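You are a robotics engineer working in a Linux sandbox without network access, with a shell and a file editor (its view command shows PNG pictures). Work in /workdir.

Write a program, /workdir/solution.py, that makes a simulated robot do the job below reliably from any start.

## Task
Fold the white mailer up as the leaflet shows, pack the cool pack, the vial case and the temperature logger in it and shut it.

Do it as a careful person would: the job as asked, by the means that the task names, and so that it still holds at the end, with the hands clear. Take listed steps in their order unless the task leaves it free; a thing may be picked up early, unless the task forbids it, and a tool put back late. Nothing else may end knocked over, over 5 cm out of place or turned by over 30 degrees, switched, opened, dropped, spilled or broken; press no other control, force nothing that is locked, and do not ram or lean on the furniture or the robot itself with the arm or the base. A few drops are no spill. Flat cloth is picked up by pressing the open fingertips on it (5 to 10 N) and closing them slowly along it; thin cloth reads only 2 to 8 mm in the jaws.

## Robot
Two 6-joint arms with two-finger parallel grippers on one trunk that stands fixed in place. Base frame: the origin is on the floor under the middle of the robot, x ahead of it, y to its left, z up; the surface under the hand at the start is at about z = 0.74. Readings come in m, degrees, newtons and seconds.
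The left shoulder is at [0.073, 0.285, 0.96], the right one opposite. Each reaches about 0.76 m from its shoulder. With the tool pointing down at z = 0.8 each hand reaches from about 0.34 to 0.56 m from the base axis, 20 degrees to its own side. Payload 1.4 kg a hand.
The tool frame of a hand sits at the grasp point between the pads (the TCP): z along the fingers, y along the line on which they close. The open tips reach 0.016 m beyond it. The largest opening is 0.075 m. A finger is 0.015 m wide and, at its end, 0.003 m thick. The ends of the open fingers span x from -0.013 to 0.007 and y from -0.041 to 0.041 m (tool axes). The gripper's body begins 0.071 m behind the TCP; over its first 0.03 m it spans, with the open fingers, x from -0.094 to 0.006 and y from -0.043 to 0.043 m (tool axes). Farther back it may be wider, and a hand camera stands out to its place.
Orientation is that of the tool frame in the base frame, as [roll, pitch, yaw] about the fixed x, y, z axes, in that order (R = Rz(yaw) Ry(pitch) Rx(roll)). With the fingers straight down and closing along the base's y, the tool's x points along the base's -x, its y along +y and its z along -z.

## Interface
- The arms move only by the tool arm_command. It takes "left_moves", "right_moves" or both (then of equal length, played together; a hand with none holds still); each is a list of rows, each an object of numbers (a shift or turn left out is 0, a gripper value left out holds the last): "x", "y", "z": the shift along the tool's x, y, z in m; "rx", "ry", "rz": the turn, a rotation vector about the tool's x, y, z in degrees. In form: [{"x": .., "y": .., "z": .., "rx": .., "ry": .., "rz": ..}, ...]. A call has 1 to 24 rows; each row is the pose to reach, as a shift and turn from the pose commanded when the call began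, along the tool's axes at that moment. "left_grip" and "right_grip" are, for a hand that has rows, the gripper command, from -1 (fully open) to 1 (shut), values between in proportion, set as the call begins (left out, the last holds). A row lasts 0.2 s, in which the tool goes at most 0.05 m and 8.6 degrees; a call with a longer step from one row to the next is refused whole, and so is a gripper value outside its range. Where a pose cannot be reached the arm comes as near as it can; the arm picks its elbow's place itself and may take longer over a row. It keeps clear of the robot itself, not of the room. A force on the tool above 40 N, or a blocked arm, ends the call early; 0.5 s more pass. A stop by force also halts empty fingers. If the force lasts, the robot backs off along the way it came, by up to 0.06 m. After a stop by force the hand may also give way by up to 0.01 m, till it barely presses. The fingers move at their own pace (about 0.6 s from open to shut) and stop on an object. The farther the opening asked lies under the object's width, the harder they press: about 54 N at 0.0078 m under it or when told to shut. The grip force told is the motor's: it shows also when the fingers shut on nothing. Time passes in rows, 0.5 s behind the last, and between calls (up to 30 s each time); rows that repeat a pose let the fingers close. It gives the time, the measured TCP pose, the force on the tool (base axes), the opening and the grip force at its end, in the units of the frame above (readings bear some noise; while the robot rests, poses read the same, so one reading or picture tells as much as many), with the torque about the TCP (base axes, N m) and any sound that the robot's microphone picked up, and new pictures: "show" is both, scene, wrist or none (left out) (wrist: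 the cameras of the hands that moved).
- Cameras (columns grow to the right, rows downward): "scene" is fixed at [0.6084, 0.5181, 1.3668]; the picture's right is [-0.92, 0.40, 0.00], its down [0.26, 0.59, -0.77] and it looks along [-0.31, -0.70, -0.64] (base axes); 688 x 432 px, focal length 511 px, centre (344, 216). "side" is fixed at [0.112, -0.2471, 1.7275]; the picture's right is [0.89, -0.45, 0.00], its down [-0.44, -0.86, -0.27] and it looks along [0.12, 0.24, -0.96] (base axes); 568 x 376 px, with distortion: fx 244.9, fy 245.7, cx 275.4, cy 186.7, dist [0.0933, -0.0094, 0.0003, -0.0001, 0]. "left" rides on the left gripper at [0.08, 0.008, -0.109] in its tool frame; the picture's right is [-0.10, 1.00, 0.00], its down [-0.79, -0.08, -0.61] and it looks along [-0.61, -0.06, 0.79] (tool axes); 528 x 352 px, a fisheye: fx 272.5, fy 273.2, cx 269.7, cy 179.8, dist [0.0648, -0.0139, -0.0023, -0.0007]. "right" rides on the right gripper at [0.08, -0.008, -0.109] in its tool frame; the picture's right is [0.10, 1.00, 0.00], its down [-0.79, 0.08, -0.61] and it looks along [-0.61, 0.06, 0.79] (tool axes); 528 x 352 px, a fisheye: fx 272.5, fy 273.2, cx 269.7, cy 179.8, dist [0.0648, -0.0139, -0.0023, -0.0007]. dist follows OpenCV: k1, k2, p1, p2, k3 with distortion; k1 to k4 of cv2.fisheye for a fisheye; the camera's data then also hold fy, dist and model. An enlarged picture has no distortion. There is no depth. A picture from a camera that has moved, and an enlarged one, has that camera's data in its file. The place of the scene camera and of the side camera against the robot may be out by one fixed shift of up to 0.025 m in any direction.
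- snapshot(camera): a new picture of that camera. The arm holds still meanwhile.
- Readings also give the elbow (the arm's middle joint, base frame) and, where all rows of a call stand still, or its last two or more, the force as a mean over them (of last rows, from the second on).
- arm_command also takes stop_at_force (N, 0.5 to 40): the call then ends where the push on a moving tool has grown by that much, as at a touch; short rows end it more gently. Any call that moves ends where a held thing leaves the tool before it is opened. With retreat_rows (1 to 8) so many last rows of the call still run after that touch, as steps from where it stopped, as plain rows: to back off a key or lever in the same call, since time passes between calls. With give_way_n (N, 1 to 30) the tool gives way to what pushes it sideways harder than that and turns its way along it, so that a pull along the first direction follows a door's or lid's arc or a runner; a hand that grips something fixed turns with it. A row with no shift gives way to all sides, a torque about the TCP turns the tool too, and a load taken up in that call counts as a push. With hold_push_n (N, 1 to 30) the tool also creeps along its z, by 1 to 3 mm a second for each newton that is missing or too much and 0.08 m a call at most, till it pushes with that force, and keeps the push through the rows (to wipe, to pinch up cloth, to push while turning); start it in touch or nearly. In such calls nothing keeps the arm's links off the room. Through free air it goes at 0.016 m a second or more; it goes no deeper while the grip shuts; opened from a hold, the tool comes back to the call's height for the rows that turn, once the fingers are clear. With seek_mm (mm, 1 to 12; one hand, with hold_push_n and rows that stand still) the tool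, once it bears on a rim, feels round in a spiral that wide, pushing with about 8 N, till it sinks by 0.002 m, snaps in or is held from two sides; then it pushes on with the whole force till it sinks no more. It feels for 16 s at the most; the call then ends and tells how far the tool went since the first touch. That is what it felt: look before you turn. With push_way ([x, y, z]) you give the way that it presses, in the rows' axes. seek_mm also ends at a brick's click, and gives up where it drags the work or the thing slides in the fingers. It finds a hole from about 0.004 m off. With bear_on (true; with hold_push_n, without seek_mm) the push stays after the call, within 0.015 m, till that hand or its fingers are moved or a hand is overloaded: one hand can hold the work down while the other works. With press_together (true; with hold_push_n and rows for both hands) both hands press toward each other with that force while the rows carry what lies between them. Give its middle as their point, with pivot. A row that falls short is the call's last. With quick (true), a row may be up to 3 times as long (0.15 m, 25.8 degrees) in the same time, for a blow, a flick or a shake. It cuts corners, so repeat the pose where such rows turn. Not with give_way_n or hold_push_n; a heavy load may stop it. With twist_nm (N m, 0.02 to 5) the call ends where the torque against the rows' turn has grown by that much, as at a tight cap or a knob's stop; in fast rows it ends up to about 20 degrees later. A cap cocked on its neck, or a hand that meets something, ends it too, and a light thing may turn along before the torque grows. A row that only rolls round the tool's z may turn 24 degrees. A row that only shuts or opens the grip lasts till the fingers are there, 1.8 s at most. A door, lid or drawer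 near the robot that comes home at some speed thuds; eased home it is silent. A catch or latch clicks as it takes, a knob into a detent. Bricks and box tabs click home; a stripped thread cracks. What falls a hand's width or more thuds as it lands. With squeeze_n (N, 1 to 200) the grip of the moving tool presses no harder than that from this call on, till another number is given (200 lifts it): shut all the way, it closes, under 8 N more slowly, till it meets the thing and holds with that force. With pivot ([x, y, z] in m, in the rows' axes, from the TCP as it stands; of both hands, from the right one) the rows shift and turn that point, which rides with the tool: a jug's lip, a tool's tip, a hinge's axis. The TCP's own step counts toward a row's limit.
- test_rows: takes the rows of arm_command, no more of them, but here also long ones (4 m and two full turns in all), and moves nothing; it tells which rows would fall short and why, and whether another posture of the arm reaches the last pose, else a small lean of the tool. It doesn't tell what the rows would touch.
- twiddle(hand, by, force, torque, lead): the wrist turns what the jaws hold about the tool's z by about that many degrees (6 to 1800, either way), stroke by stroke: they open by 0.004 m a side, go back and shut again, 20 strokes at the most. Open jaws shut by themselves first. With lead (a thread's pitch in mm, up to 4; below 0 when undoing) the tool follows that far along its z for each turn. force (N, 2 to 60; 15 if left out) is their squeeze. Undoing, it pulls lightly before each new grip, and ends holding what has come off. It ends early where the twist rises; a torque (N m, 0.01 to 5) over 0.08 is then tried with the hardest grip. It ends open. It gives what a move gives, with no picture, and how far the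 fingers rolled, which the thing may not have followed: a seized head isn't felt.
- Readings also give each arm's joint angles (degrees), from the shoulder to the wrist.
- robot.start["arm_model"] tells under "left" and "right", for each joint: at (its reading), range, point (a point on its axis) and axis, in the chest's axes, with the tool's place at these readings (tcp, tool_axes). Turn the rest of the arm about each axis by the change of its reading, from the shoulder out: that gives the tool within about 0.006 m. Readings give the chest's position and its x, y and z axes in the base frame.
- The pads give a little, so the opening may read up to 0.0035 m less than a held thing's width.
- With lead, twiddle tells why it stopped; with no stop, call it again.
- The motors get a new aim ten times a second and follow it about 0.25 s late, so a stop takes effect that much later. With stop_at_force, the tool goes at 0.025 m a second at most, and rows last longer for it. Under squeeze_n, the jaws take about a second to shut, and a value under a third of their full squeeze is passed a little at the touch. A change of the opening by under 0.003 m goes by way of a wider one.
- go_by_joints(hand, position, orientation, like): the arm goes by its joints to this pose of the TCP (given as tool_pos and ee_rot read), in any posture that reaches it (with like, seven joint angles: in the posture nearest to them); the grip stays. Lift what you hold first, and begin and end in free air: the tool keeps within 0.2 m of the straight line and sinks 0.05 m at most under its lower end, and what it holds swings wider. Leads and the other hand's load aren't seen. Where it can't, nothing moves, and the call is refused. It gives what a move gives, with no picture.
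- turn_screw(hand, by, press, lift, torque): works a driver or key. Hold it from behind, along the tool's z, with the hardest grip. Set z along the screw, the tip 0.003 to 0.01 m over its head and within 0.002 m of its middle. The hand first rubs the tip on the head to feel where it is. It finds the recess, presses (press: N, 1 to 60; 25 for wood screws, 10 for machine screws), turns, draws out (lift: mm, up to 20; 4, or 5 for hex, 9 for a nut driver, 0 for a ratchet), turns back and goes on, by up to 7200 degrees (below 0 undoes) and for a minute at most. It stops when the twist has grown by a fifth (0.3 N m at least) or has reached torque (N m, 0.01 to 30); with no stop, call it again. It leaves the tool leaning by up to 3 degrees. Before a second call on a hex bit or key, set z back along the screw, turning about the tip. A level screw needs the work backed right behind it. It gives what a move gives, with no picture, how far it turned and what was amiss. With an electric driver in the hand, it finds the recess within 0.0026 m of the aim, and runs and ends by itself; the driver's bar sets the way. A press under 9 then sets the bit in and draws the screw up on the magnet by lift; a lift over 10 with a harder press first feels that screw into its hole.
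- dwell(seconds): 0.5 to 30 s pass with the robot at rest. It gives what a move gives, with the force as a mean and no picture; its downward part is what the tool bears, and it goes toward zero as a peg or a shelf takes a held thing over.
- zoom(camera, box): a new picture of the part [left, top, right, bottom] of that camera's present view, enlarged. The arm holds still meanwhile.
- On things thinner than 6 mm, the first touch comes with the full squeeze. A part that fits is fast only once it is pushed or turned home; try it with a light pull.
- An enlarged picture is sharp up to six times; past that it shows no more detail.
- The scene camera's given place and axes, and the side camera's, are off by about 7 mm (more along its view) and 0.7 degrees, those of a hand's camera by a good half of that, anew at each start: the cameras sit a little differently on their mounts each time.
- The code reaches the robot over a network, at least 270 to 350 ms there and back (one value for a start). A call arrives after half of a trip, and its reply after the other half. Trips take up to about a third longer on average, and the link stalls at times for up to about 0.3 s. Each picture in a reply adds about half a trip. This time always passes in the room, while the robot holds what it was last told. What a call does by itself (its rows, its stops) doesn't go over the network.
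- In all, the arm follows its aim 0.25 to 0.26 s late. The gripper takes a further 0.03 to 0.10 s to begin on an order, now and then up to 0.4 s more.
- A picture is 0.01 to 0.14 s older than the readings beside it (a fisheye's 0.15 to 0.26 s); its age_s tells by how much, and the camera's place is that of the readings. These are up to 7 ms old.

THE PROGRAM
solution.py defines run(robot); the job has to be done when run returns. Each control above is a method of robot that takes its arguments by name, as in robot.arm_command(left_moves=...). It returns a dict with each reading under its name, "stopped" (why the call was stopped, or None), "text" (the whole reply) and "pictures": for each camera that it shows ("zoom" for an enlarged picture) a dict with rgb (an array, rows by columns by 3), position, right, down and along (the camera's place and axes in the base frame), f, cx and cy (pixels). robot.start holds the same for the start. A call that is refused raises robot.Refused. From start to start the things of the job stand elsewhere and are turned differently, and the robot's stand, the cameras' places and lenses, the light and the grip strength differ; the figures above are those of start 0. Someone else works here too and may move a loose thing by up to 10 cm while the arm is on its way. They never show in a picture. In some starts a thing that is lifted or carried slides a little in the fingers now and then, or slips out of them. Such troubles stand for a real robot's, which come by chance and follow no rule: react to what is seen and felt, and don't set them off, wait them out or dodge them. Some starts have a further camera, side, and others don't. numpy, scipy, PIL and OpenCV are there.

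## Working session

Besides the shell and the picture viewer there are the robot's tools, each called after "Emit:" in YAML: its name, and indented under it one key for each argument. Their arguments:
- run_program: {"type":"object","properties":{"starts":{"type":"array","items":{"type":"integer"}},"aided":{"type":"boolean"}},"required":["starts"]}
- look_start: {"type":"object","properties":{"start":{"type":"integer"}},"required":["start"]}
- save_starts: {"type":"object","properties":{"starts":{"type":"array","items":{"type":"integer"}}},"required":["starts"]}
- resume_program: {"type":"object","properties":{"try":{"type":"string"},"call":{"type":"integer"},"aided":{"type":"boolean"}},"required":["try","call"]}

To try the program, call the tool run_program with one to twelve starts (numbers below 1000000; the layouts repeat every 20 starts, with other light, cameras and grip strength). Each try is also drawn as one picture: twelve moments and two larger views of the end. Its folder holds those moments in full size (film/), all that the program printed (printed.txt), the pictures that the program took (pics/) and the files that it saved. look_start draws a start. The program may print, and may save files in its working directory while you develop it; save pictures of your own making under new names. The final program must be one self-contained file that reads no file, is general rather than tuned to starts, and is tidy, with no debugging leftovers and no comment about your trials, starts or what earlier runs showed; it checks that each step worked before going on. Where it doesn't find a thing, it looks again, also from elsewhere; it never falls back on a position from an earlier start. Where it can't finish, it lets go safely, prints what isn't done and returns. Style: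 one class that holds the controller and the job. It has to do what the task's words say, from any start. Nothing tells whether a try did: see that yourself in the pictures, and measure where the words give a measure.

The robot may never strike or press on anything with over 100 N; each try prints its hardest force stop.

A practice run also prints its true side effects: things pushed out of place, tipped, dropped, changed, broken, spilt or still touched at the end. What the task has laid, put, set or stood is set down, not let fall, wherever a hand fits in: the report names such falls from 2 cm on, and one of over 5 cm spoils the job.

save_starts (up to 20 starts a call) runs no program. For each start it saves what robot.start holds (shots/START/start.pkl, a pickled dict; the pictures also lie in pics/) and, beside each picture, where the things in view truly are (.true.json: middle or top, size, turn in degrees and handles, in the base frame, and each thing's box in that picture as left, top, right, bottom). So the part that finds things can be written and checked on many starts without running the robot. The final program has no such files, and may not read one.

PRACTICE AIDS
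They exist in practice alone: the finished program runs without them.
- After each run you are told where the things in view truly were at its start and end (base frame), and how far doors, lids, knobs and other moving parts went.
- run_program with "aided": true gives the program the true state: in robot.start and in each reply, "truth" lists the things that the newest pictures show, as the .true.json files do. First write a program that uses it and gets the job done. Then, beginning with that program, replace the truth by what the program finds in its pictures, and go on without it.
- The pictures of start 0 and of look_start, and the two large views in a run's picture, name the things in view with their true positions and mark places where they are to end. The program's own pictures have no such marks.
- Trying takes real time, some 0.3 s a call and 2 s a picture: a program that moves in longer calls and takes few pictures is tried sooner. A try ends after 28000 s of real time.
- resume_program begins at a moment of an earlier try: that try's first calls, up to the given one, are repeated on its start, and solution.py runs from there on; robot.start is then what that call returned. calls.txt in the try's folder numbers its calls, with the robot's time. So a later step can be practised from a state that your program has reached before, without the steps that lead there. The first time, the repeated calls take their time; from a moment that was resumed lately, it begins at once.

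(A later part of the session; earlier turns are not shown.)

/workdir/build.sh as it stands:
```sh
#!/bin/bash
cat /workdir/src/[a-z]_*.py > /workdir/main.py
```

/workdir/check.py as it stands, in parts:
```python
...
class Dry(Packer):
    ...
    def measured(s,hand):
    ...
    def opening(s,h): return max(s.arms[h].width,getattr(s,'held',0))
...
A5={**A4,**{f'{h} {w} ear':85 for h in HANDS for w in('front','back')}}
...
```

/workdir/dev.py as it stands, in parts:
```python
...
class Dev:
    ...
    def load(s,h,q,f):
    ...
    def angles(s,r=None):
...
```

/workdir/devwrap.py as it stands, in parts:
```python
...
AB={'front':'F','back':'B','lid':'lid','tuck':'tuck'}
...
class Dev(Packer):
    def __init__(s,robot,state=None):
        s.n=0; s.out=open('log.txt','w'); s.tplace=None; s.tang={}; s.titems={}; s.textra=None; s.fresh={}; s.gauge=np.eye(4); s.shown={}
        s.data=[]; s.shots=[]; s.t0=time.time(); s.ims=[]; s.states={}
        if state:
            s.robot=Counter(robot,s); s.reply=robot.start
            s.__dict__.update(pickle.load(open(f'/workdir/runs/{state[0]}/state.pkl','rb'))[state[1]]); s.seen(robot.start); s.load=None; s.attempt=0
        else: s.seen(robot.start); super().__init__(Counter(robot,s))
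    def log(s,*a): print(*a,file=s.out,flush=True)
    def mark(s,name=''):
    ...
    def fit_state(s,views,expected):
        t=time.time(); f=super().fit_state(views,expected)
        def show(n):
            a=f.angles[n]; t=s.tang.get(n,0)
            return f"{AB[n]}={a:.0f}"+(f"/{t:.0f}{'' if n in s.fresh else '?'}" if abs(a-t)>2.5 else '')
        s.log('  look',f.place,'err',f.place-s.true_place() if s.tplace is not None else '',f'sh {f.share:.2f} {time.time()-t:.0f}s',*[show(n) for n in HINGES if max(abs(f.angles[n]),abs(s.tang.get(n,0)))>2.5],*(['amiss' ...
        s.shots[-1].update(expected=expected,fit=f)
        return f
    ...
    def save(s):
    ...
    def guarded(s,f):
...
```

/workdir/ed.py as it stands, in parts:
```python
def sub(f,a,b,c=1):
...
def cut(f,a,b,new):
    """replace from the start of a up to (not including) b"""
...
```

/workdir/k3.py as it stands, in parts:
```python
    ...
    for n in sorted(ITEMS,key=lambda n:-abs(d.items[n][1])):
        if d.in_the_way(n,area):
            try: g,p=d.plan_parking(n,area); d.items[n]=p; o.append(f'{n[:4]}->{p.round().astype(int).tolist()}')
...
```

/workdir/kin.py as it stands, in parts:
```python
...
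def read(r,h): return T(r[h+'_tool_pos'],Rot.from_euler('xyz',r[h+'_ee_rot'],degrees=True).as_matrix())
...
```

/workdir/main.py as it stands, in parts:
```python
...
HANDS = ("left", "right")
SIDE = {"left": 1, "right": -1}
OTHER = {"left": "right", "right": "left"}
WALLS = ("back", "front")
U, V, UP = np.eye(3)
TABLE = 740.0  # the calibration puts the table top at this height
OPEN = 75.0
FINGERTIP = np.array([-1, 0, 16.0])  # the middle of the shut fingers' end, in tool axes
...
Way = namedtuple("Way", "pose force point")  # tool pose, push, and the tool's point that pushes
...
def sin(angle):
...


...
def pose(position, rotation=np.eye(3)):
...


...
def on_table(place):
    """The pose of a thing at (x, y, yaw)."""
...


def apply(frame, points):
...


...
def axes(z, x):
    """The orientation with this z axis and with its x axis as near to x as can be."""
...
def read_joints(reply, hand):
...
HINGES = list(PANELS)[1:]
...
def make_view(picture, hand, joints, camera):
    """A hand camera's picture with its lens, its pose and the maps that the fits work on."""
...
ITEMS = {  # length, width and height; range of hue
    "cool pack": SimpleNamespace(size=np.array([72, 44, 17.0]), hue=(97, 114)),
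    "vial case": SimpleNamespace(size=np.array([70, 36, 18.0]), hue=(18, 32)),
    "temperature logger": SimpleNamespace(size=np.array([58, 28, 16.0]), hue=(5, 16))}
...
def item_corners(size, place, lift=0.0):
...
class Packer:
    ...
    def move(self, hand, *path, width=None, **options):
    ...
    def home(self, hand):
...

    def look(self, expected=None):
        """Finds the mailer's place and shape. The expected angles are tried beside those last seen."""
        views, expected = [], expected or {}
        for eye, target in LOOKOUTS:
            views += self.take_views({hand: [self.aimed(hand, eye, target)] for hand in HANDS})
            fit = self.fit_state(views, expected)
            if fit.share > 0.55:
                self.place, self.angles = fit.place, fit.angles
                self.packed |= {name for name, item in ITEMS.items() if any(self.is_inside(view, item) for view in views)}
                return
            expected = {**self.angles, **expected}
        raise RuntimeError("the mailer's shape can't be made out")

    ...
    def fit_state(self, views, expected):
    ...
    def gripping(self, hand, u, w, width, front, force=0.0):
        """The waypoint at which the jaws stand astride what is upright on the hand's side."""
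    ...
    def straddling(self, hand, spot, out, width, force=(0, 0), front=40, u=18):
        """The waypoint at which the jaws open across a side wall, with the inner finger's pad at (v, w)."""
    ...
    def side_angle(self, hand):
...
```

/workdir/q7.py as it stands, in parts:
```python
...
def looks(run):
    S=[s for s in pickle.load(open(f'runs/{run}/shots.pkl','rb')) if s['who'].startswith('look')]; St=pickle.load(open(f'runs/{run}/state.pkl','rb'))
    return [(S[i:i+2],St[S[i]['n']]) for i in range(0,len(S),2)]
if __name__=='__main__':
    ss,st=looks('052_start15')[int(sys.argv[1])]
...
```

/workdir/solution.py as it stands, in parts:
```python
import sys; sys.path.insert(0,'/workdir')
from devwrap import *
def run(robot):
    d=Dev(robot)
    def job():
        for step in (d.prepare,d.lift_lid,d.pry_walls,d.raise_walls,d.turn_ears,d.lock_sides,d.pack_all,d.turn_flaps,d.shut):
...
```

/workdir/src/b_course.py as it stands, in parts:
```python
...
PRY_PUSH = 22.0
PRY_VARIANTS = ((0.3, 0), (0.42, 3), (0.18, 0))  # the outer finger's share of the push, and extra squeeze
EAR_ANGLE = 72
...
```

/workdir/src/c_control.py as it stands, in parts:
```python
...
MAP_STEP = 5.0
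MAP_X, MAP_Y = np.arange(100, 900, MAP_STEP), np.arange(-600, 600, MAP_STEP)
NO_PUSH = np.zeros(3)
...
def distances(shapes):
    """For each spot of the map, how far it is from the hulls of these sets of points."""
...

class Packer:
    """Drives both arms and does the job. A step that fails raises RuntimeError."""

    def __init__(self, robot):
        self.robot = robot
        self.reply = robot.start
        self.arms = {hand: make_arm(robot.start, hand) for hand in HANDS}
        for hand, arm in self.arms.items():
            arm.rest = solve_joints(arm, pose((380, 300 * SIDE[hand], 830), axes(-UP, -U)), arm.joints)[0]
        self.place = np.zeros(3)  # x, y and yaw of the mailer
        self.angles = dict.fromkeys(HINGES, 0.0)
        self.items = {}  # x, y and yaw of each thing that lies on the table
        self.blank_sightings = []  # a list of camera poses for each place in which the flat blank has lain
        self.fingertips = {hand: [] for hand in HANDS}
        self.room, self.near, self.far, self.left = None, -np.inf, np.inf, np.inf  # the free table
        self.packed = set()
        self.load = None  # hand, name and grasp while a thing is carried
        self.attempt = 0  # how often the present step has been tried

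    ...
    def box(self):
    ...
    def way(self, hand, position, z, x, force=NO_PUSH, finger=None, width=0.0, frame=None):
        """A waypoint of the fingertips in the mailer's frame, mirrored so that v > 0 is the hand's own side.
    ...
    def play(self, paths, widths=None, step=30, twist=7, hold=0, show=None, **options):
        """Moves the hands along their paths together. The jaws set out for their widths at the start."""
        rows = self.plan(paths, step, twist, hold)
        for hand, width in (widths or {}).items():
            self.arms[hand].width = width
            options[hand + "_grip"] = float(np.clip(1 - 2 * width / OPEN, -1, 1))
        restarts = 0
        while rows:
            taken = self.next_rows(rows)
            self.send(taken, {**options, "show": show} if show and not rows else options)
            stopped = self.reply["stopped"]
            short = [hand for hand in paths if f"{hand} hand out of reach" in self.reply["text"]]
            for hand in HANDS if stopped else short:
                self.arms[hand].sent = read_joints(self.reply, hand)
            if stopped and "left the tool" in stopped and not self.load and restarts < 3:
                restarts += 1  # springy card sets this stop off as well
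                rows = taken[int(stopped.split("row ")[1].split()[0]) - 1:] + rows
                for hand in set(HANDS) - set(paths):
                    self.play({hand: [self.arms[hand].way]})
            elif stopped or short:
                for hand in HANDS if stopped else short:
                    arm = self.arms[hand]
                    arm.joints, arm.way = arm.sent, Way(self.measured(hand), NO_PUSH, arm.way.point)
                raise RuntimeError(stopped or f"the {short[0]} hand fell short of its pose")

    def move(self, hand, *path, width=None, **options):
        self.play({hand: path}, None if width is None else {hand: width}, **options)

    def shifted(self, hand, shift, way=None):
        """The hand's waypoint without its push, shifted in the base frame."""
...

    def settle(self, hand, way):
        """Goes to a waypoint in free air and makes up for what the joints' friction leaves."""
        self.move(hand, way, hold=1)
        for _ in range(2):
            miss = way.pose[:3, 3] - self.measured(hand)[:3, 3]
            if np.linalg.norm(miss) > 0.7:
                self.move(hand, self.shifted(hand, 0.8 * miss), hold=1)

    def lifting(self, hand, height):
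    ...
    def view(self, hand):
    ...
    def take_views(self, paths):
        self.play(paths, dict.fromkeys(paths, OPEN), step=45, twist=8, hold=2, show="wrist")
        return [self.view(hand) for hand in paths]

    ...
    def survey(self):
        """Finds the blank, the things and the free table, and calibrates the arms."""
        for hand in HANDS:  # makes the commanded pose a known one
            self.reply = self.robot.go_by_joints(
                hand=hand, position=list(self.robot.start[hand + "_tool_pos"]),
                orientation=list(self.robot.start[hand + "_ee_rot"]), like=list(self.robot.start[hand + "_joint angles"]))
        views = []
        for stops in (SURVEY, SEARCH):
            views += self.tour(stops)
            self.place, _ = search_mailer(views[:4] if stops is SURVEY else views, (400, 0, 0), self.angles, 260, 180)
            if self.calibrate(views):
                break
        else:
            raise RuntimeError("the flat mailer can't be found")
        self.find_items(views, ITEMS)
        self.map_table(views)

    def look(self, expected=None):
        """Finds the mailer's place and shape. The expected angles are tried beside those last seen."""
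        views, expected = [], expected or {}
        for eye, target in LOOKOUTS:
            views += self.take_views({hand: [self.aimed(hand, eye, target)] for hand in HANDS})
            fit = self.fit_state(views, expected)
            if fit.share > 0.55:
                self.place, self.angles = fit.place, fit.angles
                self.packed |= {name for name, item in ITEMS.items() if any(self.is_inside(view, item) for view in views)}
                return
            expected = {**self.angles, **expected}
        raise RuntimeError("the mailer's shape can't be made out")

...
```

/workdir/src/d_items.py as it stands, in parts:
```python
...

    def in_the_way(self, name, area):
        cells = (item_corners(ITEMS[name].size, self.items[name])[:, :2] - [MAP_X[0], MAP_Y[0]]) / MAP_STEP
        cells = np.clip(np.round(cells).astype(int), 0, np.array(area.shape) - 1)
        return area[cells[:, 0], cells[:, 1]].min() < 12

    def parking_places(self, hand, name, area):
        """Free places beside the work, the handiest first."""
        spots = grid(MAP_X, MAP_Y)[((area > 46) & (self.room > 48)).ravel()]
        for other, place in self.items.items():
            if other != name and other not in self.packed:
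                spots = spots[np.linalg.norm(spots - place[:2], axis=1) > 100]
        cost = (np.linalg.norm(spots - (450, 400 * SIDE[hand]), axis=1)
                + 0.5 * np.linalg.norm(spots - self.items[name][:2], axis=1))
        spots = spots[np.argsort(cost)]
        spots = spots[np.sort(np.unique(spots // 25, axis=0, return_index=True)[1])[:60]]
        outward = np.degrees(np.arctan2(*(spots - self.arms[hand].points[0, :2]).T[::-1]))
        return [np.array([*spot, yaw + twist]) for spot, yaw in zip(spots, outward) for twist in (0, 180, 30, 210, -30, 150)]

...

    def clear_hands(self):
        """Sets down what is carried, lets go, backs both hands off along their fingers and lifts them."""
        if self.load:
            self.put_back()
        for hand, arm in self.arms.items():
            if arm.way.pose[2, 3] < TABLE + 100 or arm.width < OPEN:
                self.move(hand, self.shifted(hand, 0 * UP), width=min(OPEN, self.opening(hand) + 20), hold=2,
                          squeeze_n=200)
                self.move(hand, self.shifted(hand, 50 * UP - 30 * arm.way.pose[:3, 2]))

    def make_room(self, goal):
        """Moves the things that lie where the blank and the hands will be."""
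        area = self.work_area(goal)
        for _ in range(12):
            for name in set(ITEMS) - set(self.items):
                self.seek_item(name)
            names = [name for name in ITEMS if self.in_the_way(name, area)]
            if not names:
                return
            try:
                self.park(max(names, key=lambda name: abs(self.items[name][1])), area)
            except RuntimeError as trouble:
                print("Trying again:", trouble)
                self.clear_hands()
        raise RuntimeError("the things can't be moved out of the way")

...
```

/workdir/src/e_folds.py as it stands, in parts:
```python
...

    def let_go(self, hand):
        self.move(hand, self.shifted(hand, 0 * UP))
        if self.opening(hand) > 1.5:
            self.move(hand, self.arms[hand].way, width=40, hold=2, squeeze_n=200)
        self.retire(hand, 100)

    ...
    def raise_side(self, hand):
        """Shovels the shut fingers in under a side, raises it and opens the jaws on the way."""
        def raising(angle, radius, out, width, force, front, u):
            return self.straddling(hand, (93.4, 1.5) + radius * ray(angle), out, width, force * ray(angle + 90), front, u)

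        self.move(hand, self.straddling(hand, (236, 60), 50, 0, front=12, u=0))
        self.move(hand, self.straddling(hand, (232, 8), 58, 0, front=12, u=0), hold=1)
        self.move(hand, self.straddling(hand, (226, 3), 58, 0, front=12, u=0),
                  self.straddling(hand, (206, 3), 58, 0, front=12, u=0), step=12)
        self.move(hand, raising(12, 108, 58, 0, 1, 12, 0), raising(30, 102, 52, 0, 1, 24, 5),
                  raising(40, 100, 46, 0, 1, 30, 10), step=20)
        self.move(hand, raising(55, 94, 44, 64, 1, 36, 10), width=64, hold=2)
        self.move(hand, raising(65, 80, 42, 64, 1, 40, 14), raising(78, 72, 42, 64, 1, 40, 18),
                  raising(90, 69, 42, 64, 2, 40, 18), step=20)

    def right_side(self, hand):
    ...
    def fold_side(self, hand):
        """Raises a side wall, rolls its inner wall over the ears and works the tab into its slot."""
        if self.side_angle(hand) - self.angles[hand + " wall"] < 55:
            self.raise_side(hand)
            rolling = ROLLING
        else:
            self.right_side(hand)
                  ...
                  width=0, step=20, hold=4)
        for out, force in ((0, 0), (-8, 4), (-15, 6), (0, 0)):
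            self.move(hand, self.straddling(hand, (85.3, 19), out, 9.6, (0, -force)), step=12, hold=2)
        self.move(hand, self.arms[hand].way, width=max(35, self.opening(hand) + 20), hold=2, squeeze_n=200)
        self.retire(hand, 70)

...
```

```bash
cd /workdir; cat > k5.py <<'E'
import check; from check import *
def trial(u,w,th,lean,actor,A):
    best={}
    for p in [(385,15,-4),(385,-55,4),(405,15,4),(405,-55,-4)]:
        d=Dry(p,A); d.skip=(); h=OTHER[actor]; d.on=False
        d.move(actor,d.home(actor),width=0); d.move(h,d.gripping(h,u,105,40,lean),width=40); d.move(actor,d.straddling(actor,(85.3,19),0,9.6)); d.on=True
        d.move(h,d.gripping(h,u,w,40,lean)); d.move(h,d.gripping(h,u,w,th,lean,14),width=th); c=d.rec['card'][0]
        d.move(actor,d.straddling(actor,(85.3,19),-15,9.6,(0,-6)))
        d.rec['card']=(c,)
        for k in('arms','plat','card','table','joint'): best[k]=min(best.get(k,999),d.rec[k][0])
    print(actor,u,lean,{k:round(v) for k,v in best.items()})
for u,lean in ((-10,30),(-30,30),(-30,36),(-20,40),(-10,45),(-30,15),(-36,12),(-20,20)): trial(u,38,9.6,lean,'right',{**A5,'left wall':90,'left top':90,'left inner':90,'right wing':12})
for u,lean in ((3,28),(3,22),(3,45),(-5,22),(-5,40),(10,28)): trial(u,12,3,lean,'left',{**A5,'right wing':12})
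E
python3 k5.py 2>&1 | tail -20
```

```text
right -10 30 {'arms': 13, 'plat': 19, 'card': 29, 'table': 50, 'joint': 39}
right -30 30 {'arms': 15, 'plat': 1, 'card': 49, 'table': 50, 'joint': 39}
right -30 36 {'arms': 23, 'plat': -11, 'card': 54, 'table': 50, 'joint': 38}
right -20 40 {'arms': 25, 'plat': -8, 'card': 49, 'table': 50, 'joint': 36}
right -10 45 {'arms': 30, 'plat': -6, 'card': 44, 'table': 50, 'joint': 34}
right -30 15 {'arms': 15, 'plat': 40, 'card': 18, 'table': 50, 'joint': 39}
right -36 12 {'arms': 16, 'plat': 44, 'card': 13, 'table': 50, 'joint': 39}
right -20 20 {'arms': 14, 'plat': 34, 'card': 18, 'table': 50, 'joint': 39}
left 3 28 {'arms': 17, 'plat': 33, 'card': 2, 'table': 50, 'joint': 45}
left 3 22 {'arms': 23, 'plat': 48, 'card': -11, 'table': 50, 'joint': 45}
left 3 45 {'arms': 25, 'plat': 9, 'card': 16, 'table': 28, 'joint': 29}
left -5 22 {'arms': 20, 'plat': 41, 'card': -3, 'table': 50, 'joint': 45}
left -5 40 {'arms': 20, 'plat': 3, 'card': 21, 'table': 42, 'joint': 32}
left 10 28 {'arms': 20, 'plat': 40, 'card': -5, 'table': 50, 'joint': 45}
```

```bash
cd /workdir; grep -c "left the tool" runs/053*/log.txt; grep near runs/053_start15/log.txt | head -2; awk '/== 98 lift_lid/,/pry_walls/' runs/053_start15/log.txt | grep -E 'pry:|look \[|slide:.*F\[|bear.*F\[' | grep -vE 'pry:.*e\[[^]]*\] w7[45] \|' | cut -c1-170;  awk '/== 43 prep/,/pry_walls/' runs/053_start9/log.txt | grep -E 'pry:.*F\[.*-22' | cut -c1-170
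```

```text
runs/053_start0/log.txt:0
runs/053_start15/log.txt:0
runs/053_start9/log.txt:0
near 290.0 far 730.0 left 495.0
101 slide:1250 l [-3.3 79.2  6.8] e[-1.  -2.8  0.8] F[ 0.  0. -7.] r [-0.4 81.4  6.8] e[-2.8 -0.5  0.8] F[ 0. -0. -7.] |  
102 slide:1257 l [57.8 90.   5.6] e[ 2.6  1.3 -0.4] F[ 3.5  0.4 -7. ] r [68.4 75.2  5.6] e[-0.6  0.5 -0.4] F[ 3.5 -0.4 -7. ] | B=39 dp[55.6  4.6  3.2]
  look [413.7   0.9   0.4] err [-0.2 -0.1  0.1] sh 0.90 2s B=39 tuck=-0/-4? Rw=13 amiss ['tuck']
111 bear:1284 r [-63.3  30.    2.4] e[-1.3  0.   0.3] F[  0.  -0. -22.] w75 |  
112 pry:1359 r [-63.1  30.3   2.2] e[-0.7  0.3  0.1] F[  0.  -0. -22.] w69 g7 |  
113 pry:1361 r [-22.7  28.   -4.7] e[13.  -2.  -5.4] F[  0.  -0. -22.] w27 |  dp[-4.8  1.2 -0.7]
114 pry:1364 r [-50.3  29.2   5.5] e[-8.8 -0.8  2.5] F[ 0. -0. -3.] w75 |  dp[-6.2  1.4 -0.4]
  look [407.8   1.   -0.1] err [ 0.5 -1.3 -0.1] sh 0.91 2s B=38 tuck=-1/-4? Rw=13 amiss ['tuck']
119 slide:1250 l [-1.  81.3  6.2] e[-0.9 -0.7  0.2] F[ 0.  0. -7.] r [-2.7 80.7  6.4] e[-2.7 -1.3  0.4] F[ 0. -0. -7.] |  
120 slide:1257 l [14.  82.1  5.7] e[ 2.   1.1 -0.3] F[ 3.5 -0.3 -7. ] r [12.8 83.8  5.8] e[ 0.4  0.8 -0.2] F[ 3.5  0.3 -7. ] |  dp[ 8.9 -0.5  0.4]
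  look [416.6   0.5   0.4] err [-0.4  0.1  0.2] sh 0.90 0s B=38 tuck=-1/-4? Rw=13
129 bear:1284 r [-73.5  31.    2.1] e[-2.6  1.   0.4] F[  0.  -0. -22.] w75 |  
130 pry:1359 r [-73.7  31.    2.2] e[-2.6  1.   0.4] F[  0.  -0. -22.] w66 g14 |  dp[-1.8  0.3 -0.1]
131 pry:1361 r [-45.8  32.5   0.7] e[-7.   2.5 -0. ] F[  0.  -0. -22.] w56 g6 | F=24 
132 pry:1364 r [-57.6  30.6   6.1] e[-13.3   0.6   3.1] F[ 0. -0. -3.] w74 | F=7 
  look [418.    0.    0.4] err [ 0.3 -0.9  0.1] sh 0.90 2s F=5 B=38 tuck=1/-4? Rw=12 amiss ['tuck']
137 slide:1250 l [-1.4 80.9  6.1] e[-1.7 -1.1  0.1] F[ 0.  0. -7.] r [-2.8 81.3  6.4] e[-2.5 -0.7  0.4] F[ 0. -0. -7.] |  
138 slide:1257 l [-15.5  77.6   6.7] e[-0.5 -4.5  0.7] F[-3.5  0.  -7. ] r [-19.3  78.6   6.9] e[-2.4 -3.3  0.9] F[-3.5 -0.  -7. ] |  dp[-13.5   0.7  -1.1]
  look [404.3   0.7  -0.3] err [-0.4 -0.1  0.1] sh 0.89 2s F=6 B=38 tuck=2/-4? Rw=12 amiss ['tuck']
147 bear:1284 l [-26.7 167.8   1.3] e[-1.7 -0.2 -0.8] F[  0.   0. -22.] w75 |  
148 pry:1359 l [-26.7 167.4   1.8] e[-1.7 -0.9 -0.4] F[  0.   0. -22.] w71 g8 |  
149 pry:1361 l [-27.6 146.6  -1.5] e[-2.6  6.2 -0.6] F[  0.   0. -22.] w57 g7 | Li=38 Lt=5 
150 pry:1364 l [-23.6 154.8   5.9] e[1.4 9.4 2.9] F[ 0.  0. -3.] w75 | Li=13 Lt=1 
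  look [404.8  -5.8   0.5] err [-0.4 -0.5 -0.1] sh 0.90 2s F=6 B=38 tuck=-0/-4? Li=15 Rw=13 amiss ['tuck']
159 bear:1284 r [-27.7 167.1   2.3] e[-2.7 -0.8  0.2] F[  0.  -0. -22.] w75 |  
160 pry:1359 r [-26.9 168.4   2.3] e[-1.9 -0.   0.1] F[  0.  -0. -22.] w71 g10 |  
161 pry:1361 r [-28.1 135.6  -4.5] e[-3.1 -4.9 -3.5] F[  0.  -0. -22.] w46 | Rt=1 
162 pry:1364 r [-25.  151.9   5.5] e[-0.   6.4  2.5] F[ 0. -0. -3.] w74 |  
  look [405.   -6.4   0.6] err [-0.2 -0.4 -0. ] sh 0.89 2s F=6 B=38 tuck=-1/-4? Li=15 Rw=13 amiss ['tuck']
170 bear:1284 r [-27.4 177.3   1.8] e[-2.4  0.3  0.1] F[  0.  -0. -22.] w75 |  
171 pry:1359 r [-27.5 177.1   1.9] e[-2.5 -0.   0.1] F[  0.  -0. -22.] w71 g7 |  
172 pry:1361 r [-28.8 144.9  -1.2] e[-3.8  4.8 -0.2] F[  0.  -0. -22.] w58 g2 | Ri=36 Rt=8 dp[ 0.7  2.8 -0.4]
173 pry:1364 r [-25.5 157.9   6.3] e[-0.5 12.7  3.3] F[ 0. -0. -3.] w75 | Ri=15 Rt=-0 dp[ 0.6  4.1 -0.1]
  look [406.   -1.    0.1] err [-0.2 -0.6  0.1] sh 0.89 2s F=6 B=38 tuck=-1/-4? Li=14 Rw=13 Ri=16 amiss ['tuck']
51 pry:1359 r [167.4  85.2   2.1] e[-2.6  0.9 -2.4] F[  0.  -0. -22.] w71 g8 |  
52 pry:1361 r [166.4  49.   -0.3] e[-3.6 -6.3 -3.4] F[  0.  -0. -22.] w54 | Rw=8 
91 pry:1359 r [-63.2  32.3   2.8] e[-0.8  2.3  0.7] F[  0.  -0. -22.] w70 g9 |  
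92 pry:1361 r [-37.6  34.8   2.1] e[-2.6  4.8  1.5] F[  0.  -0. -22.] w68 g7 | F=28 
103 pry:1359 l [-26.4 169.2   3.2] e[-1.4  0.8  1. ] F[  0.   0. -22.] w73 g6 |  dp[-0.1  1.5 -0.1]
104 pry:1361 l [-29.5 144.5   0.7] e[-4.5  6.1  1.8] F[  0.   0. -22.] w62 g6 | Li=40 Lt=8 dp[0.5 1.5 0.1]
115 pry:1359 r [-27.1 168.8   1.6] e[-2.1  0.4 -0.6] F[  0.  -0. -22.] w71 g8 |  
116 pry:1361 r [-28.4 144.3   1.1] e[-3.4  4.1  2.1] F[  0.  -0. -22.] w64 g6 | Ri=40 Rt=9 
```

```bash
cd /workdir; cat > k1.py <<'E'
from ed import *
sub('b_course.py','((0.3, 0), (0.42, 3), (0.18, 0))','((0.42, 3), (0.3, 0), (0.42, 6), (0.18, 0))')
# parking thresholds
cut('d_items.py','    def in_the_way(','    def parking_places(','')
sub('c_control.py','class Packer:','''def margin(name, place, area):
    """How far a thing that lies at this place keeps out of an area, given as a map of distances."""
    cells = (item_corners(ITEMS[name].size, place)[:, :2] - [MAP_X[0], MAP_Y[0]]) / MAP_STEP
    cells = np.clip(np.round(cells).astype(int), 0, np.array(area.shape) - 1)
    return area[cells[:, 0], cells[:, 1]].min()


class Packer:''')
sub('d_items.py','if self.in_the_way(name, area)]','if margin(name, self.items[name], area) < 4]')
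sub('d_items.py','''        return [np.array([*spot, yaw + twist]) for spot, yaw in zip(spots, outward) for twist in (0, 180, 30, 210, -30, 150)]''',
'''        places = [np.array([*spot, yaw + twist]) for spot, yaw in zip(spots, outward) for twist in (0, 180, 30, 210, -30, 150)]
        return [place for place in places if margin(name, place, area) > 13]''')
sub('d_items.py','(area > 46)','(area > 50)')
# resync
sub('c_control.py','''        for hand in HANDS:  # makes the commanded pose a known one
            self.reply = self.robot.go_by_joints(
                hand=hand, position=list(self.robot.start[hand + "_tool_pos"]),
                orientation=list(self.robot.start[hand + "_ee_rot"]), like=list(self.robot.start[hand + "_joint angles"]))
        views = []''','''        self.anchor()
        views = []''')
sub('c_control.py','''    def move(self, hand''','''    def anchor(self):
        """Commands the poses that are read, since a stop leaves the commands that all shifts count from unknown."""
        for hand in HANDS:
            if hand in self.adrift:
                self.arms[hand].sent = read_joints(self.reply, hand)
                self.reply = self.robot.go_by_joints(
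                    hand=hand, position=list(self.reply[hand + "_tool_pos"]), orientation=list(self.reply[hand + "_ee_rot"]),
                    like=list(self.reply[hand + "_joint angles"]))
                self.adrift.remove(hand)

    def move(self, hand''')
sub('c_control.py','''                self.arms[hand].sent = read_joints(self.reply, hand)
            if stopped and "left''','''                self.arms[hand].sent = read_joints(self.reply, hand)
                self.adrift.add(hand)
            if stopped and "left''')
sub('c_control.py','''        self.packed = set()\n''','''        self.packed = set()\n        self.adrift = set(HANDS)\n''')
sub('c_control.py','''        return [self.view(hand) for hand in paths]''','''        views = [self.view(hand) for hand in paths]
        self.anchor()
        return views''')
sub('c_control.py','''                self.place, self.angles = fit.place, fit.angles
''','''                self.place, self.angles = fit.place, fit.angles
                for hand, wall in itertools.product(filter(self.is_locked, HANDS), WALLS):
                    self.angles[f"{hand} {wall} ear"] = 90.0  # hidden inside the wall
''')
sub('c_control.py','''    def settle(self, hand, way):
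        """Goes to a waypoint in free air and makes up for what the joints' friction leaves."""
        self.move(hand, way, hold=1)
        for _ in range(2):
            miss = way.pose[:3, 3] - self.measured(hand)[:3, 3]
            if np.linalg.norm(miss) > 0.7:
                self.move(hand, self.shifted(hand, 0.8 * miss), hold=1)
''','''    def settle(self, hand, way, along=(1, 1, 1), within=0.7):
        """Goes to a waypoint and makes up for what friction leaves along these axes."""
        self.move(hand, way, hold=1)
        for _ in range(2):
            miss = (apply(way.pose, way.point) - apply(self.measured(hand), way.point)) * along
            if np.linalg.norm(miss) > within:
                self.move(hand, self.shifted(hand, 0.8 * miss)._replace(force=way.force), hold=1)
''')
# shovel and raise
cut('e_folds.py','        self.move(hand, self.straddling(hand, (236, 60)','        self.move(hand, raising(12, 108','''        height = np.clip(30 * sin(self.side_angle(hand)), 4.5, 8)  # midway between the table and the lifted edge
        self.move(hand, self.straddling(hand, (236, 60), 50, 0, front=12, u=0))
        self.settle(hand, self.straddling(hand, (230, height), 58, 0, front=12, u=0), UP, 1.5)
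        self.move(hand, self.shifted(hand, -24 * SIDE[hand] * self.box[:3, 1]), step=12)
''')
sub('e_folds.py','''        self.move(hand, raising(65, 80, 42, 64, 1, 40, 14), raising(78, 72, 42, 64, 1, 40, 18),
                  raising(90, 69, 42, 64, 2, 40, 18), step=20)
''','''        self.move(hand, raising(65, 80, 42, 64, 1, 40, 14), raising(78, 72, 42, 64, 1, 40, 18), step=20)
        self.settle(hand, raising(90, 74, 42, 64, 2, 40, 18), UP, 2.5)
''')
cut('e_folds.py','        for out, force in ((0, 0), (-8, 4)','        self.move(hand, self.arms[hand].way, width=max(35','''        self.move(hand, self.straddling(hand, (85.3, 19), 0, 9.6), step=12, hold=2)
        self.let_go(OTHER[hand])
        for out, force in ((-8, 4), (-15, 6), (-21, 9)):
            self.move(hand, self.straddling(hand, (85.3, 19), out, 9.6, (0, -force)), step=12, hold=2)
            if "click" in str(self.reply.get("heard")):
                break
        self.move(hand, self.straddling(hand, (85.3, 19), 0, 9.6), step=12, hold=1)
''')
sub('e_folds.py','''    def let_go(self, hand):
        self.move''','''    def let_go(self, hand):
        if not self.arms[hand].way.force.any():
            return
        self.move''')
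cut('d_items.py','    def clear_hands(','    def make_room(','''    def clear_hands(self):
        """Sets down what is carried, lets go, backs both hands off along their fingers and lifts them."""
        def try_to(action, *arguments, **options):
            try:
                action(*arguments, **options)
            except (RuntimeError, self.robot.Refused) as trouble:
                print("While letting go:", trouble)

        if self.load:
            try_to(self.put_back)
        self.load = None
        busy = [hand for hand, arm in self.arms.items() if arm.way.pose[2, 3] < TABLE + 100 or arm.width < OPEN]
        for hand in busy:
            try_to(self.move, hand, Way(self.measured(hand), NO_PUSH, FINGERTIP), hold=2, squeeze_n=200,
                   width=min(OPEN, self.opening(hand) + 20))
        for hand in busy:
            fingers = self.arms[hand].way.pose[:3, 2]
            try_to(self.move, hand, self.shifted(hand, 50 * UP - 30 * fingers + 8 * SIDE[hand] * V))

''')
sub('devwrap.py','s.load=None; s.attempt=0','s.load=None; s.attempt=0; s.adrift=getattr(s,"adrift",set())')
open('devwrap.py','a').write('''
def find_state(robot):
    import glob,re
    t=robot.start['t']
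    if t<1: return None
    for f in sorted(glob.glob('/workdir/runs/*/log.txt'))[::-1]:
        for n,tt in re.findall(r'^== (\\d+) .* t=([\\d.]+) ',open(f).read(),re.M):
            if abs(float(tt)-t)<0.05: return f.split('/')[-2],int(n)
    raise Exception('no state for t=%s'%t)
def run_all(robot,only=None):
    state=find_state(robot); d=Dev(robot,state); d.log('state',state)
    def job():
        steps=[d.prepare,d.lift_lid,d.pry_walls,d.raise_walls,d.turn_ears,d.lock_sides,d.pack_all,d.turn_flaps,d.shut]
        if state: steps=steps[5 if max(d.angles[h+' wall'] for h in HANDS)>30 else 4 if d.angles['back']>70 else 1:]
        for step in steps:
            step(); d.mark(step.__name__); d.save()
            if step.__name__==only: break
    d.guarded(job)
''')
open('solution.py','w').write('''import sys; sys.path.insert(0,'/workdir')
from devwrap import *
def run(robot):
    run_all(robot)
''')
E
python3 k1.py && ./build.sh && python3 check.py sideL,sideR,retry "[(385,15,-4),(405,-55,4)]" 2>&1 | tail -20; sed -i 's/d.in_the_way(n,area)/margin(n,d.items[n],area)<4/' k3.py; python3 k3.py 2>&1 | grep -E 'FAIL|False|^0 |^1[1789] '; grep -E '^== (349|251) ' runs/053_start{15,9}/log.txt
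```

```text
sideL joint 25 elbow 93 plat 33 arms 52 behind -83 left -433 table 19 card -2
       card -2 right_wall:1331 r tuck 53 (405, -55, 4)
sideR joint 18 elbow 90 plat 27 arms 51 behind -83 left -258 table 18 card 20
retry joint 28 elbow 93 plat 33 arms 52 behind -44 left -305 table 48 card -2
       card -2 right_wall:1331 r tuck 53 (405, -55, 4)
0 550 400 vial->[455, -460, -22] cool->[290, 320, 35] | cool->[415, 335, 6] True 4s
11 655 400 cool->[545, 335, 184] temp->[435, -460, -23] | vial->[490, -375, -10] True 1s
17 644 400 temp->[430, -460, -23] vial->[550, -360, -7] cool->[545, 335, 4] 1s
18 707 400 temp->[450, -460, -22] | cool->[480, 335, 5] True 2s
19 709 400 vial->[470, -460, 159] | temp->[450, -400, 166] True 2s
runs/053_start15/log.txt:== 349 look t=821.0 real=867
runs/053_start9/log.txt:== 251 look t=597.3 real=606
runs/053_start9/log.txt:== 251 turn_ears t=597.3 real=606
runs/053_start9/log.txt:== 251 end t=597.3 real=606
```

Emit:
resume_program:
  try: "053_start15"
  call: 349
  aided: true

```text
start 15: the program ran to its end; ended at 1199 s after 140 calls; force stops 0; side effects: none; picture: runs/054_start15/film.png
truly, at the start (base frame, m): white mailer middle [0.471, 0.053, 0.741], turned -63.0 degrees; cool pack middle [0.456, 0.352, 0.748], turned 37.0 degrees; white mailer inside top [0.474, 0.055, 0.743], turned -63.0 degrees; vial case middle [0.47, -0.372, 0.749], turned -80.0 degrees; temperature logger middle [0.498, -0.268, 0.748], turned 9.0 degrees; white mailer left front ear middle [0.349, 0.118, 0.741], turned to -0.0 degrees (shut 90.0, open 0.0); white mailer left outer wall middle [0.415, 0.163, 0.741], turned to -0.0 degrees (shut 90.0, open 0.0); white mailer left wall top middle [0.4, 0.192,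 0.741], turned to -0.0 degrees (shut 90.0, open 0.0); white mailer left inner wall middle [0.386, 0.221, 0.741], turned to -0.0 degrees (shut 90.0, open 0.0); white mailer front wall middle [0.399, 0.017, 0.741], turned to 0.0 degrees (shut 90.0, open 0.0); white mailer left back ear middle [0.491, 0.19, 0.741], turned to 0.0 degrees (shut 90.0, open 0.0); white mailer back wall middle [0.543, 0.09, 0.741], turned to -0.0 degrees (shut 90.0, open 0.0); white mailer right front ear middle [0.45, -0.083, 0.741], turned to -0.0 degrees (shut 90.0, open 0.0); white mailer left lid wing middle [0.567, 0.218, 0.741], turned to 0.0 degrees (shut 90.0, open 0.0); white mailer right outer wall middle [0.526, -0.056, 0.741], turned to -0.0 degrees (shut 90.0, open 0.0); white mailer lid middle [0.614, 0.126, 0.741], turned to -0.0 degrees (shut 90.0, open 0.0)
truly, at the end (base frame, m): white mailer middle [0.416, 0.001, 0.741], turned -88.0 degrees; cool pack middle [0.411, 0.038, 0.751], turned -89.0 degrees; white mailer inside top [0.42, 0.001, 0.743], turned -88.0 degrees; vial case middle [0.418, -0.01, 0.752], turned -88.0 degrees; temperature logger middle [0.417, -0.046, 0.751], turned -88.0 degrees; white mailer left lid wing middle [0.449, 0.085, 0.851], turned to 87.2 degrees (shut 90.0, open 0.0); white mailer right lid wing middle [0.454, -0.079, 0.852], turned to 91.8 degrees (shut 90.0, open 0.0); white mailer left wall top middle [0.414, 0.091, 0.801], turned to 86.9 degrees (shut 90.0, open 0.0); white mailer right wall top middle [0.419, -0.089, 0.801], turned to 80.8 degrees (shut 90.0, open 0.0); white mailer tuck flap middle [0.476, 0.003, 0.926], turned to -0.4 degrees (shut 90.0, open 0.0); white mailer left outer wall middle [0.413, 0.094, 0.771],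 turned to 89.5 degrees (shut 90.0, open 0.0); white mailer left front ear middle [0.385, 0.09, 0.77], turned to 89.4 degrees (shut 90.0, open 0.0); white mailer right front ear middle [0.39, -0.09, 0.77], turned to 89.4 degrees (shut 90.0, open 0.0); white mailer left inner wall middle [0.414, 0.087, 0.772], turned to 92.4 degrees (shut 90.0, open 0.0); white mailer right outer wall middle [0.419, -0.093, 0.771], turned to 89.6 degrees (shut 90.0, open 0.0); white mailer right inner wall middle [0.419, -0.086, 0.773], turned to 98.4 degrees (shut 90.0, open 0.0)
truly, parts that move: white mailer left front ear turns from 90 (shut) to 0 (open) degrees: -0 at the start, -77.1 to 164.9 on the way, 89.4 at the end; white mailer left outer wall turns from 90 (shut) to 0 (open) degrees: -0 at the start, -0.2 to 90.5 on the way, 89.5 at the end; white mailer left wall top turns from 90 (shut) to 0 (open) degrees: -0 at the start, -0 to 96.8 on the way, 86.9 at the end; white mailer left inner wall turns from 90 (shut) to 0 (open) degrees: -0 at the start, -0 to 110.4 on the way, 92.4 at the end; white mailer front wall turns from 90 (shut) to 0 (open) degrees: 0 at the start, 0 to 161 on the way, 89.9 at the end; white mailer left back ear turns from 90 (shut) to 0 (open) degrees: 0 at the start, -55.9 to 172 on the way, 89.4 at the end; white mailer back wall turns from 90 (shut) to 0 (open) degrees: -0 at the start, -0.1 to 156.5 on the way, 87.5 at the end; white mailer right front ear turns from 90 (shut) to 0 (open) degrees: -0 at the start, -77.1 to 164.1 on the way, 89.4 at the end
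```

```bash
cd /workdir; grep -E '^==|look |clear_h|Error|heard|item|File' runs/054_start15/log.txt | grep -v '^== .* end' | grep -v '^== .* look'| cut -c1-260; cat runs/054_start15/printed.txt
```

```text
380 fold_side:1567 r [24.3 60.7 29.2] e[  6.3 -23.6   6.4] F[ 0. -0. -6.] w12 g28 | Ri=100 Rt=80 dp[10.4 23.6  0.2] heard: click
  look [408.4   7.7  -0.7] err [ 1.1 -0.  -0. ] sh 0.59 17s F=90 B=86 Lfe=112/89 Lbe=108/89 Lo=91 Lt=88 Li=98/93 Rfe=83/90 Rbe=84/89? Rw=11 Ro=89 Rt=91/79 Ri=96/100 amiss ['base', 'B', 'Lbe', 'Rfe', 'Rbe']
== 384 lock_sides t=884.4 real=103
  look [395.4  -1.7   1.1] err [ 0.1 -0.  -0.1] sh 0.60 3s F=90 B=86 Lfe=90 Lbe=90 Lo=90 Lt=88 Li=98/93 Rfe=90 Rbe=90 Rw=11 Ro=90 Rt=91/80 Ri=96/100 amiss ['base', 'B', 'Lfe', 'Lbe', 'Lo', 'Rfe', 'Rbe']
  item vial case [ 445.  -404.5  164.8] err [ 2.9 -1.8 -0.2]
  item vial case [ 445.  -404.5  164.8] err [ 18.8 -94.8   1.8]
  clear_hands None
  item vial case [ 428.6 -310.9  164.2] err [ 2.5 -1.2  1.2]
  item vial case [ 428.8 -312.7  -16.9] err [ 2.7 -3.   0.1]
  look [395.7  -2.4   1. ] err [ 0.4 -0.7 -0.2] sh 0.60 3s F=90 B=86 Lfe=90 Lbe=90 Lo=90 Lt=88 Li=98/93 Rfe=83/89 Rbe=90 Rw=11 Ro=90 Rt=91/80 Ri=96/100 amiss ['base', 'Lfe', 'Lbe', 'Rfe']
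  item cool pack [450.6 412.2  16.2] err [1.1 2.9 0.3]
  look [395.4  -1.1   1.1] err [ 0.1  0.5 -0.1] sh 0.62 5s F=90 B=86 Lfe=111/89 Lbe=90 Lo=90 Lt=88 Li=98/93 Rfe=113/89 Rbe=90 Rw=11 Ro=90 Rt=91/80 Ri=96/100 amiss ['base', 'Rbe']
  item temperature logger [ 537.7 -354.9   -6.7] err [ 2.6 -1.2  0.3]
  look [395.6  -2.2   1. ] err [ 0.3 -0.5 -0.2] sh 0.61 4s F=90 B=86 Lfe=111/89 Lbe=90 Lo=90 Lt=88 Li=98/93 Rfe=112/89 Rbe=90 Rw=11 Ro=89 Rt=91/80 Ri=96/100 amiss ['base', 'B', 'Rfe']
== 446 pack_all t=1044.5 real=259
  look [396.   -2.4   0.3] err [0.1 0.2 0. ] sh 0.60 11s F=90 B=88 Lfe=112/89 Lbe=90 Lw=93 Lo=90 Lt=87 Li=98/93 Rfe=90 Rbe=90 Rw=11 Ro=90 Rt=91/81 Ri=95/98 amiss ['base', 'B', 'Rfe']
  look [398.9   1.5   1.8] err [ 0.6  0.1 -0. ] sh 0.52 18s F=90 B=88 Lfe=90 Lbe=111/89 Lw=87 Lo=91 Lt=87 Li=98/92 Rfe=90 Rbe=90 Rw=91 Ro=90 Rt=91/81 Ri=95/98 amiss ['base', 'B', 'lid', 'Lfe', 'Lt', 'Rfe', 'Rbe', 'Rw']
  look [399.4   1.5   1.9] err [1.1 0.1 0. ] sh 0.53 52s F=90 B=88 Lfe=116/89 Lbe=110/89? Lw=87 Lo=90 Lt=87 Li=98/92 Rfe=83/89 Rbe=82/89? Rw=91 Ro=90 Rt=93/81 Ri=94/98 amiss ['base', 'B', 'lid', 'tuck', 'Lfe', 'Lbe', 'Rfe', 'Rbe', 'Rw']
  look [399.5   1.1   1.9] err [ 1.2 -0.2  0.1] sh 0.50 59s F=90 B=88 Lfe=84/89 Lbe=84/89? Lw=87 Lo=90 Lt=87 Li=98/92 Rfe=115/89 Rbe=82/89? Rw=91 Ro=90 Rt=93/81 Ri=94/98 amiss ['base', 'B', 'lid', 'Lfe', 'Lbe', 'Lo', 'Rfe', 'Rbe', 'Rw']
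  File "/workdir/devwrap.py", line 119, in guarded
  File "/workdir/devwrap.py", line 137, in job
  File "/workdir/main.py", line 1735, in turn_flaps
  File "/workdir/main.py", line 1673, in achieve
  File "/workdir/devwrap.py", line 106, in look
  File "/workdir/main.py", line 1031, in look
    raise RuntimeError("the mailer's shape can't be made out")
RuntimeError: the mailer's shape can't be made out
```

View /workdir/runs/054_start15/film.png

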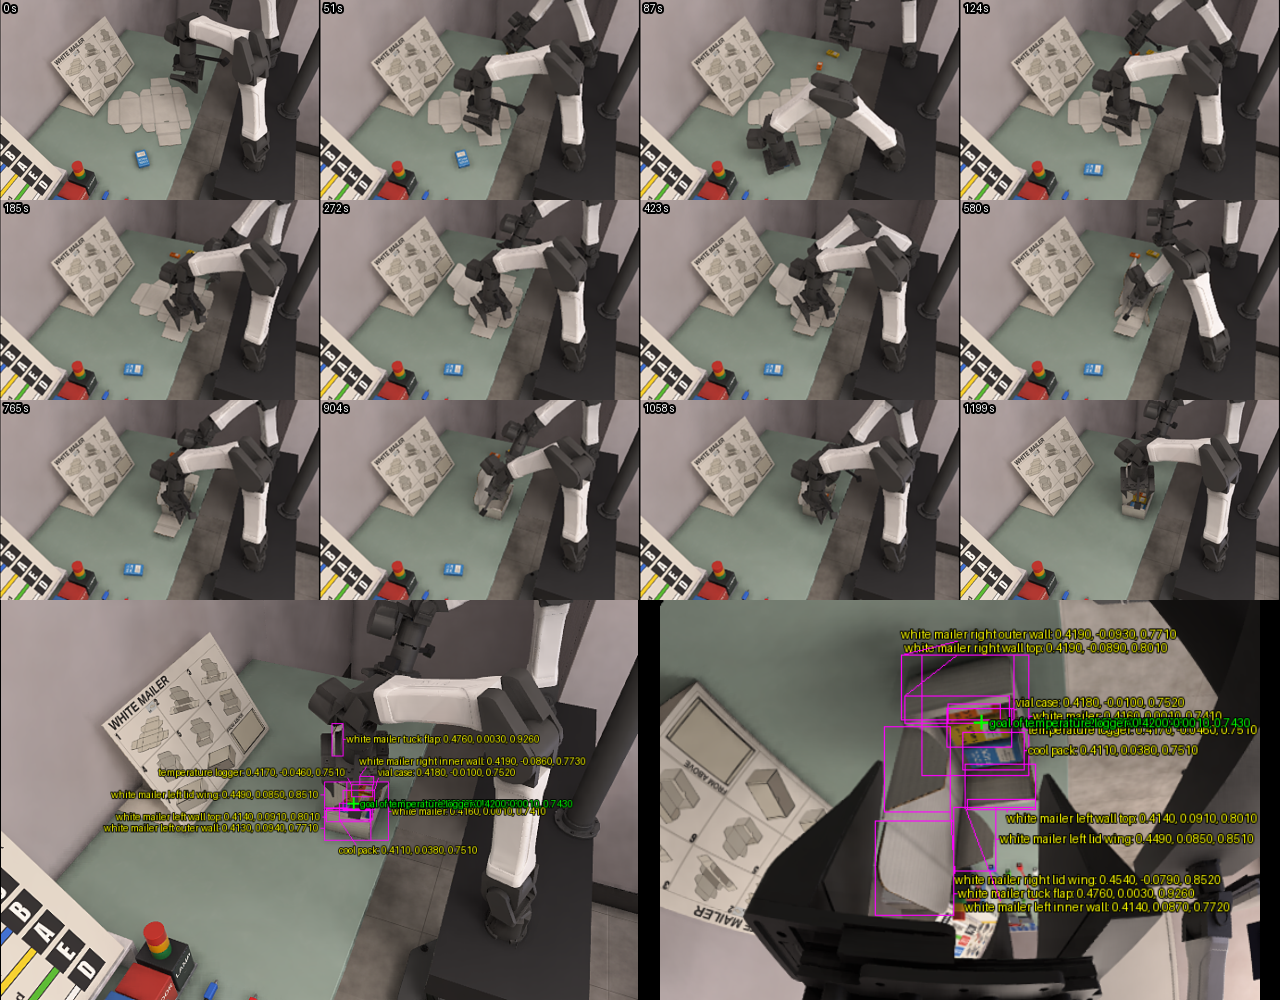

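```bash
cd /workdir
cat > q10.py <<'E'
# replay fit_state on logged looks
import sys,pickle,time,numpy as np
import main; from main import *
from devwrap import AB
np.set_printoptions(precision=1,suppress=True,linewidth=200)
def looks(run):
    S=pickle.load(open(f'runs/{run}/shots.pkl','rb'))
    for i,s in enumerate(S):
        if 'expected' in s: yield s,S[i-1:i+1]
def replay(run,sel=None,near=165,far=550):
    for s,pair in looks(run):
        if sel and s['n'] not in sel: continue
        p=Packer.__new__(Packer); p.place=s['place'].copy(); p.angles=dict(s['angles']); p.near=near; p.far=far
        views=[make_view(x['picture'],x['hand'],x['joints'],x['camera']) for x in pair]
        t=time.time(); f=p.fit_state(views,s['expected']); M=s['gauge']@on_table(s['tplace']); tp=np.r_[M[:2,3],np.degrees(np.arctan2(M[1,0],M[0,0]))]
        bad=[f"{AB[n]}={f.angles[n]:.0f}/{s['tang'].get(n,0):.0f}{'' if n in s['fresh'] else '?'}" for n in HINGES if abs(f.angles[n]-s['tang'].get(n,0))>3]
        print(run,s['n'],f.place-tp,f'sh {f.share:.2f} {time.time()-t:.0f}s',*bad,[AB.get(n,n) for n in f.amiss],flush=True)
        yield s,views,f
if __name__=='__main__':
    for r in replay(sys.argv[1],eval(sys.argv[2]) if len(sys.argv)>2 else None,290,730): pass
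E
grep -E '^== .* look' runs/054_start15/log.txt | cut -c1-12 | tr '\n' ' '; sed -i 's/< 0.992/< 0.997/' src/b_vision.py; ./build.sh; timeout 500 python3 q10.py 054_start15 2>&1 | tail -12; grep -n "def draw" -A14 q7.py
```

```text
== 384 look  == 390 look  == 416 look  == 431 look  == 446 look  == 465 look  054_start15 384 [ 0.9 -0.2  0. ] sh 0.55 12s Lbe=108/89 Li=98/93 Rfe=84/90 Rt=-1/79 Ri=116/100 ['base', 'Lfe', 'Lbe', 'Rfe', 'Rt', 'Ri']
054_start15 390 [ 0.  -0.1 -0.1] sh 0.62 3s Li=98/93 Rfe=83/89 Rt=91/80 Ri=96/100 ['base', 'B', 'Lfe', 'Rfe']
054_start15 416 [ 0.4 -0.7 -0.2] sh 0.64 2s Li=98/93 Rt=91/80 Ri=96/100 ['base', 'Lfe', 'Rfe']
054_start15 431 [ 0.1  0.5 -0.1] sh 0.66 3s Lfe=111/89 Li=98/93 Rfe=113/89 Rt=91/80 Ri=96/100 ['base']
054_start15 446 [ 0.3 -0.5 -0.2] sh 0.65 5s Lfe=111/89 Li=98/93 Rfe=112/89 Rt=91/80 Ri=96/100 ['base', 'B', 'Rfe']
054_start15 465 [0.1 0.2 0.1] sh 0.59 9s Li=98/93 Rfe=83/89 Rt=91/81 ['base', 'B', 'Lfe', 'Rfe']
054_start15 485 [0.6 0.1 0. ] sh 0.56 17s Lfe=112/89 Li=98/92 Rt=91/81 ['base', 'B', 'lid', 'Rfe', 'Rbe', 'Rw']
054_start15 488 [ 1.8 -0.2  0.1] sh 0.50 19s Lfe=104/89 Li=71/92 Rfe=107/89 Rbe=75/89? Rt=91/81 Ri=95/98 ['base', 'lid', 'tuck', 'Lfe', 'Li', 'Rfe', 'Rbe', 'Rw']
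054_start15 489 [ 0.1 -0.3  0. ] sh 0.55 23s Li=53/92 Ro=85/90 Rt=91/81 Ri=8/98 ['B', 'lid', 'Rfe', 'Rw', 'Rt']
33:def draw(view,place,angles,cam=None,z=2):
34-    cam=view.camera if cam is None else cam
35-    im=cv2.resize(np.clip(view.rgb[...,::-1],0,255).astype(np.uint8),None,fx=z,fy=z,interpolation=cv2.INTER_CUBIC); fr=panel_frames(angles)
36-    shown,flat=visible_rim(view,cam,place,fr)
37-    for p,c in zip(rim_pixels(view,cam,place,fr,RIM.panel,flat)[shown],RIM.cut[shown]): cv2.circle(im,tuple(np.round((p+0.5)*z-0.5).astype(int)),1,(0,0,255) if c else (255,0,0),-1)
38-    return im
39-def looks(run):
40-    S=[s for s in pickle.load(open(f'runs/{run}/shots.pkl','rb')) if s['who'].startswith('look')]; St=pickle.load(open(f'runs/{run}/state.pkl','rb'))
41-    return [(S[i:i+2],St[S[i]['n']]) for i in range(0,len(S),2)]
42-if __name__=='__main__':
43-    ss,st=looks('052_start15')[int(sys.argv[1])]
44-    views=[make_view(s['picture'],s['hand'],s['joints'],s['camera']) for s in ss]
45-    t=time.time()
46-    for v in views: prepare(v,st['place'],st['near'],st['far'])
47-    print(time.time()-t,len(views[0].labels)); t=time.time(); print(agreement(views,st['place'],st['angles'],True),time.time()-t)
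```

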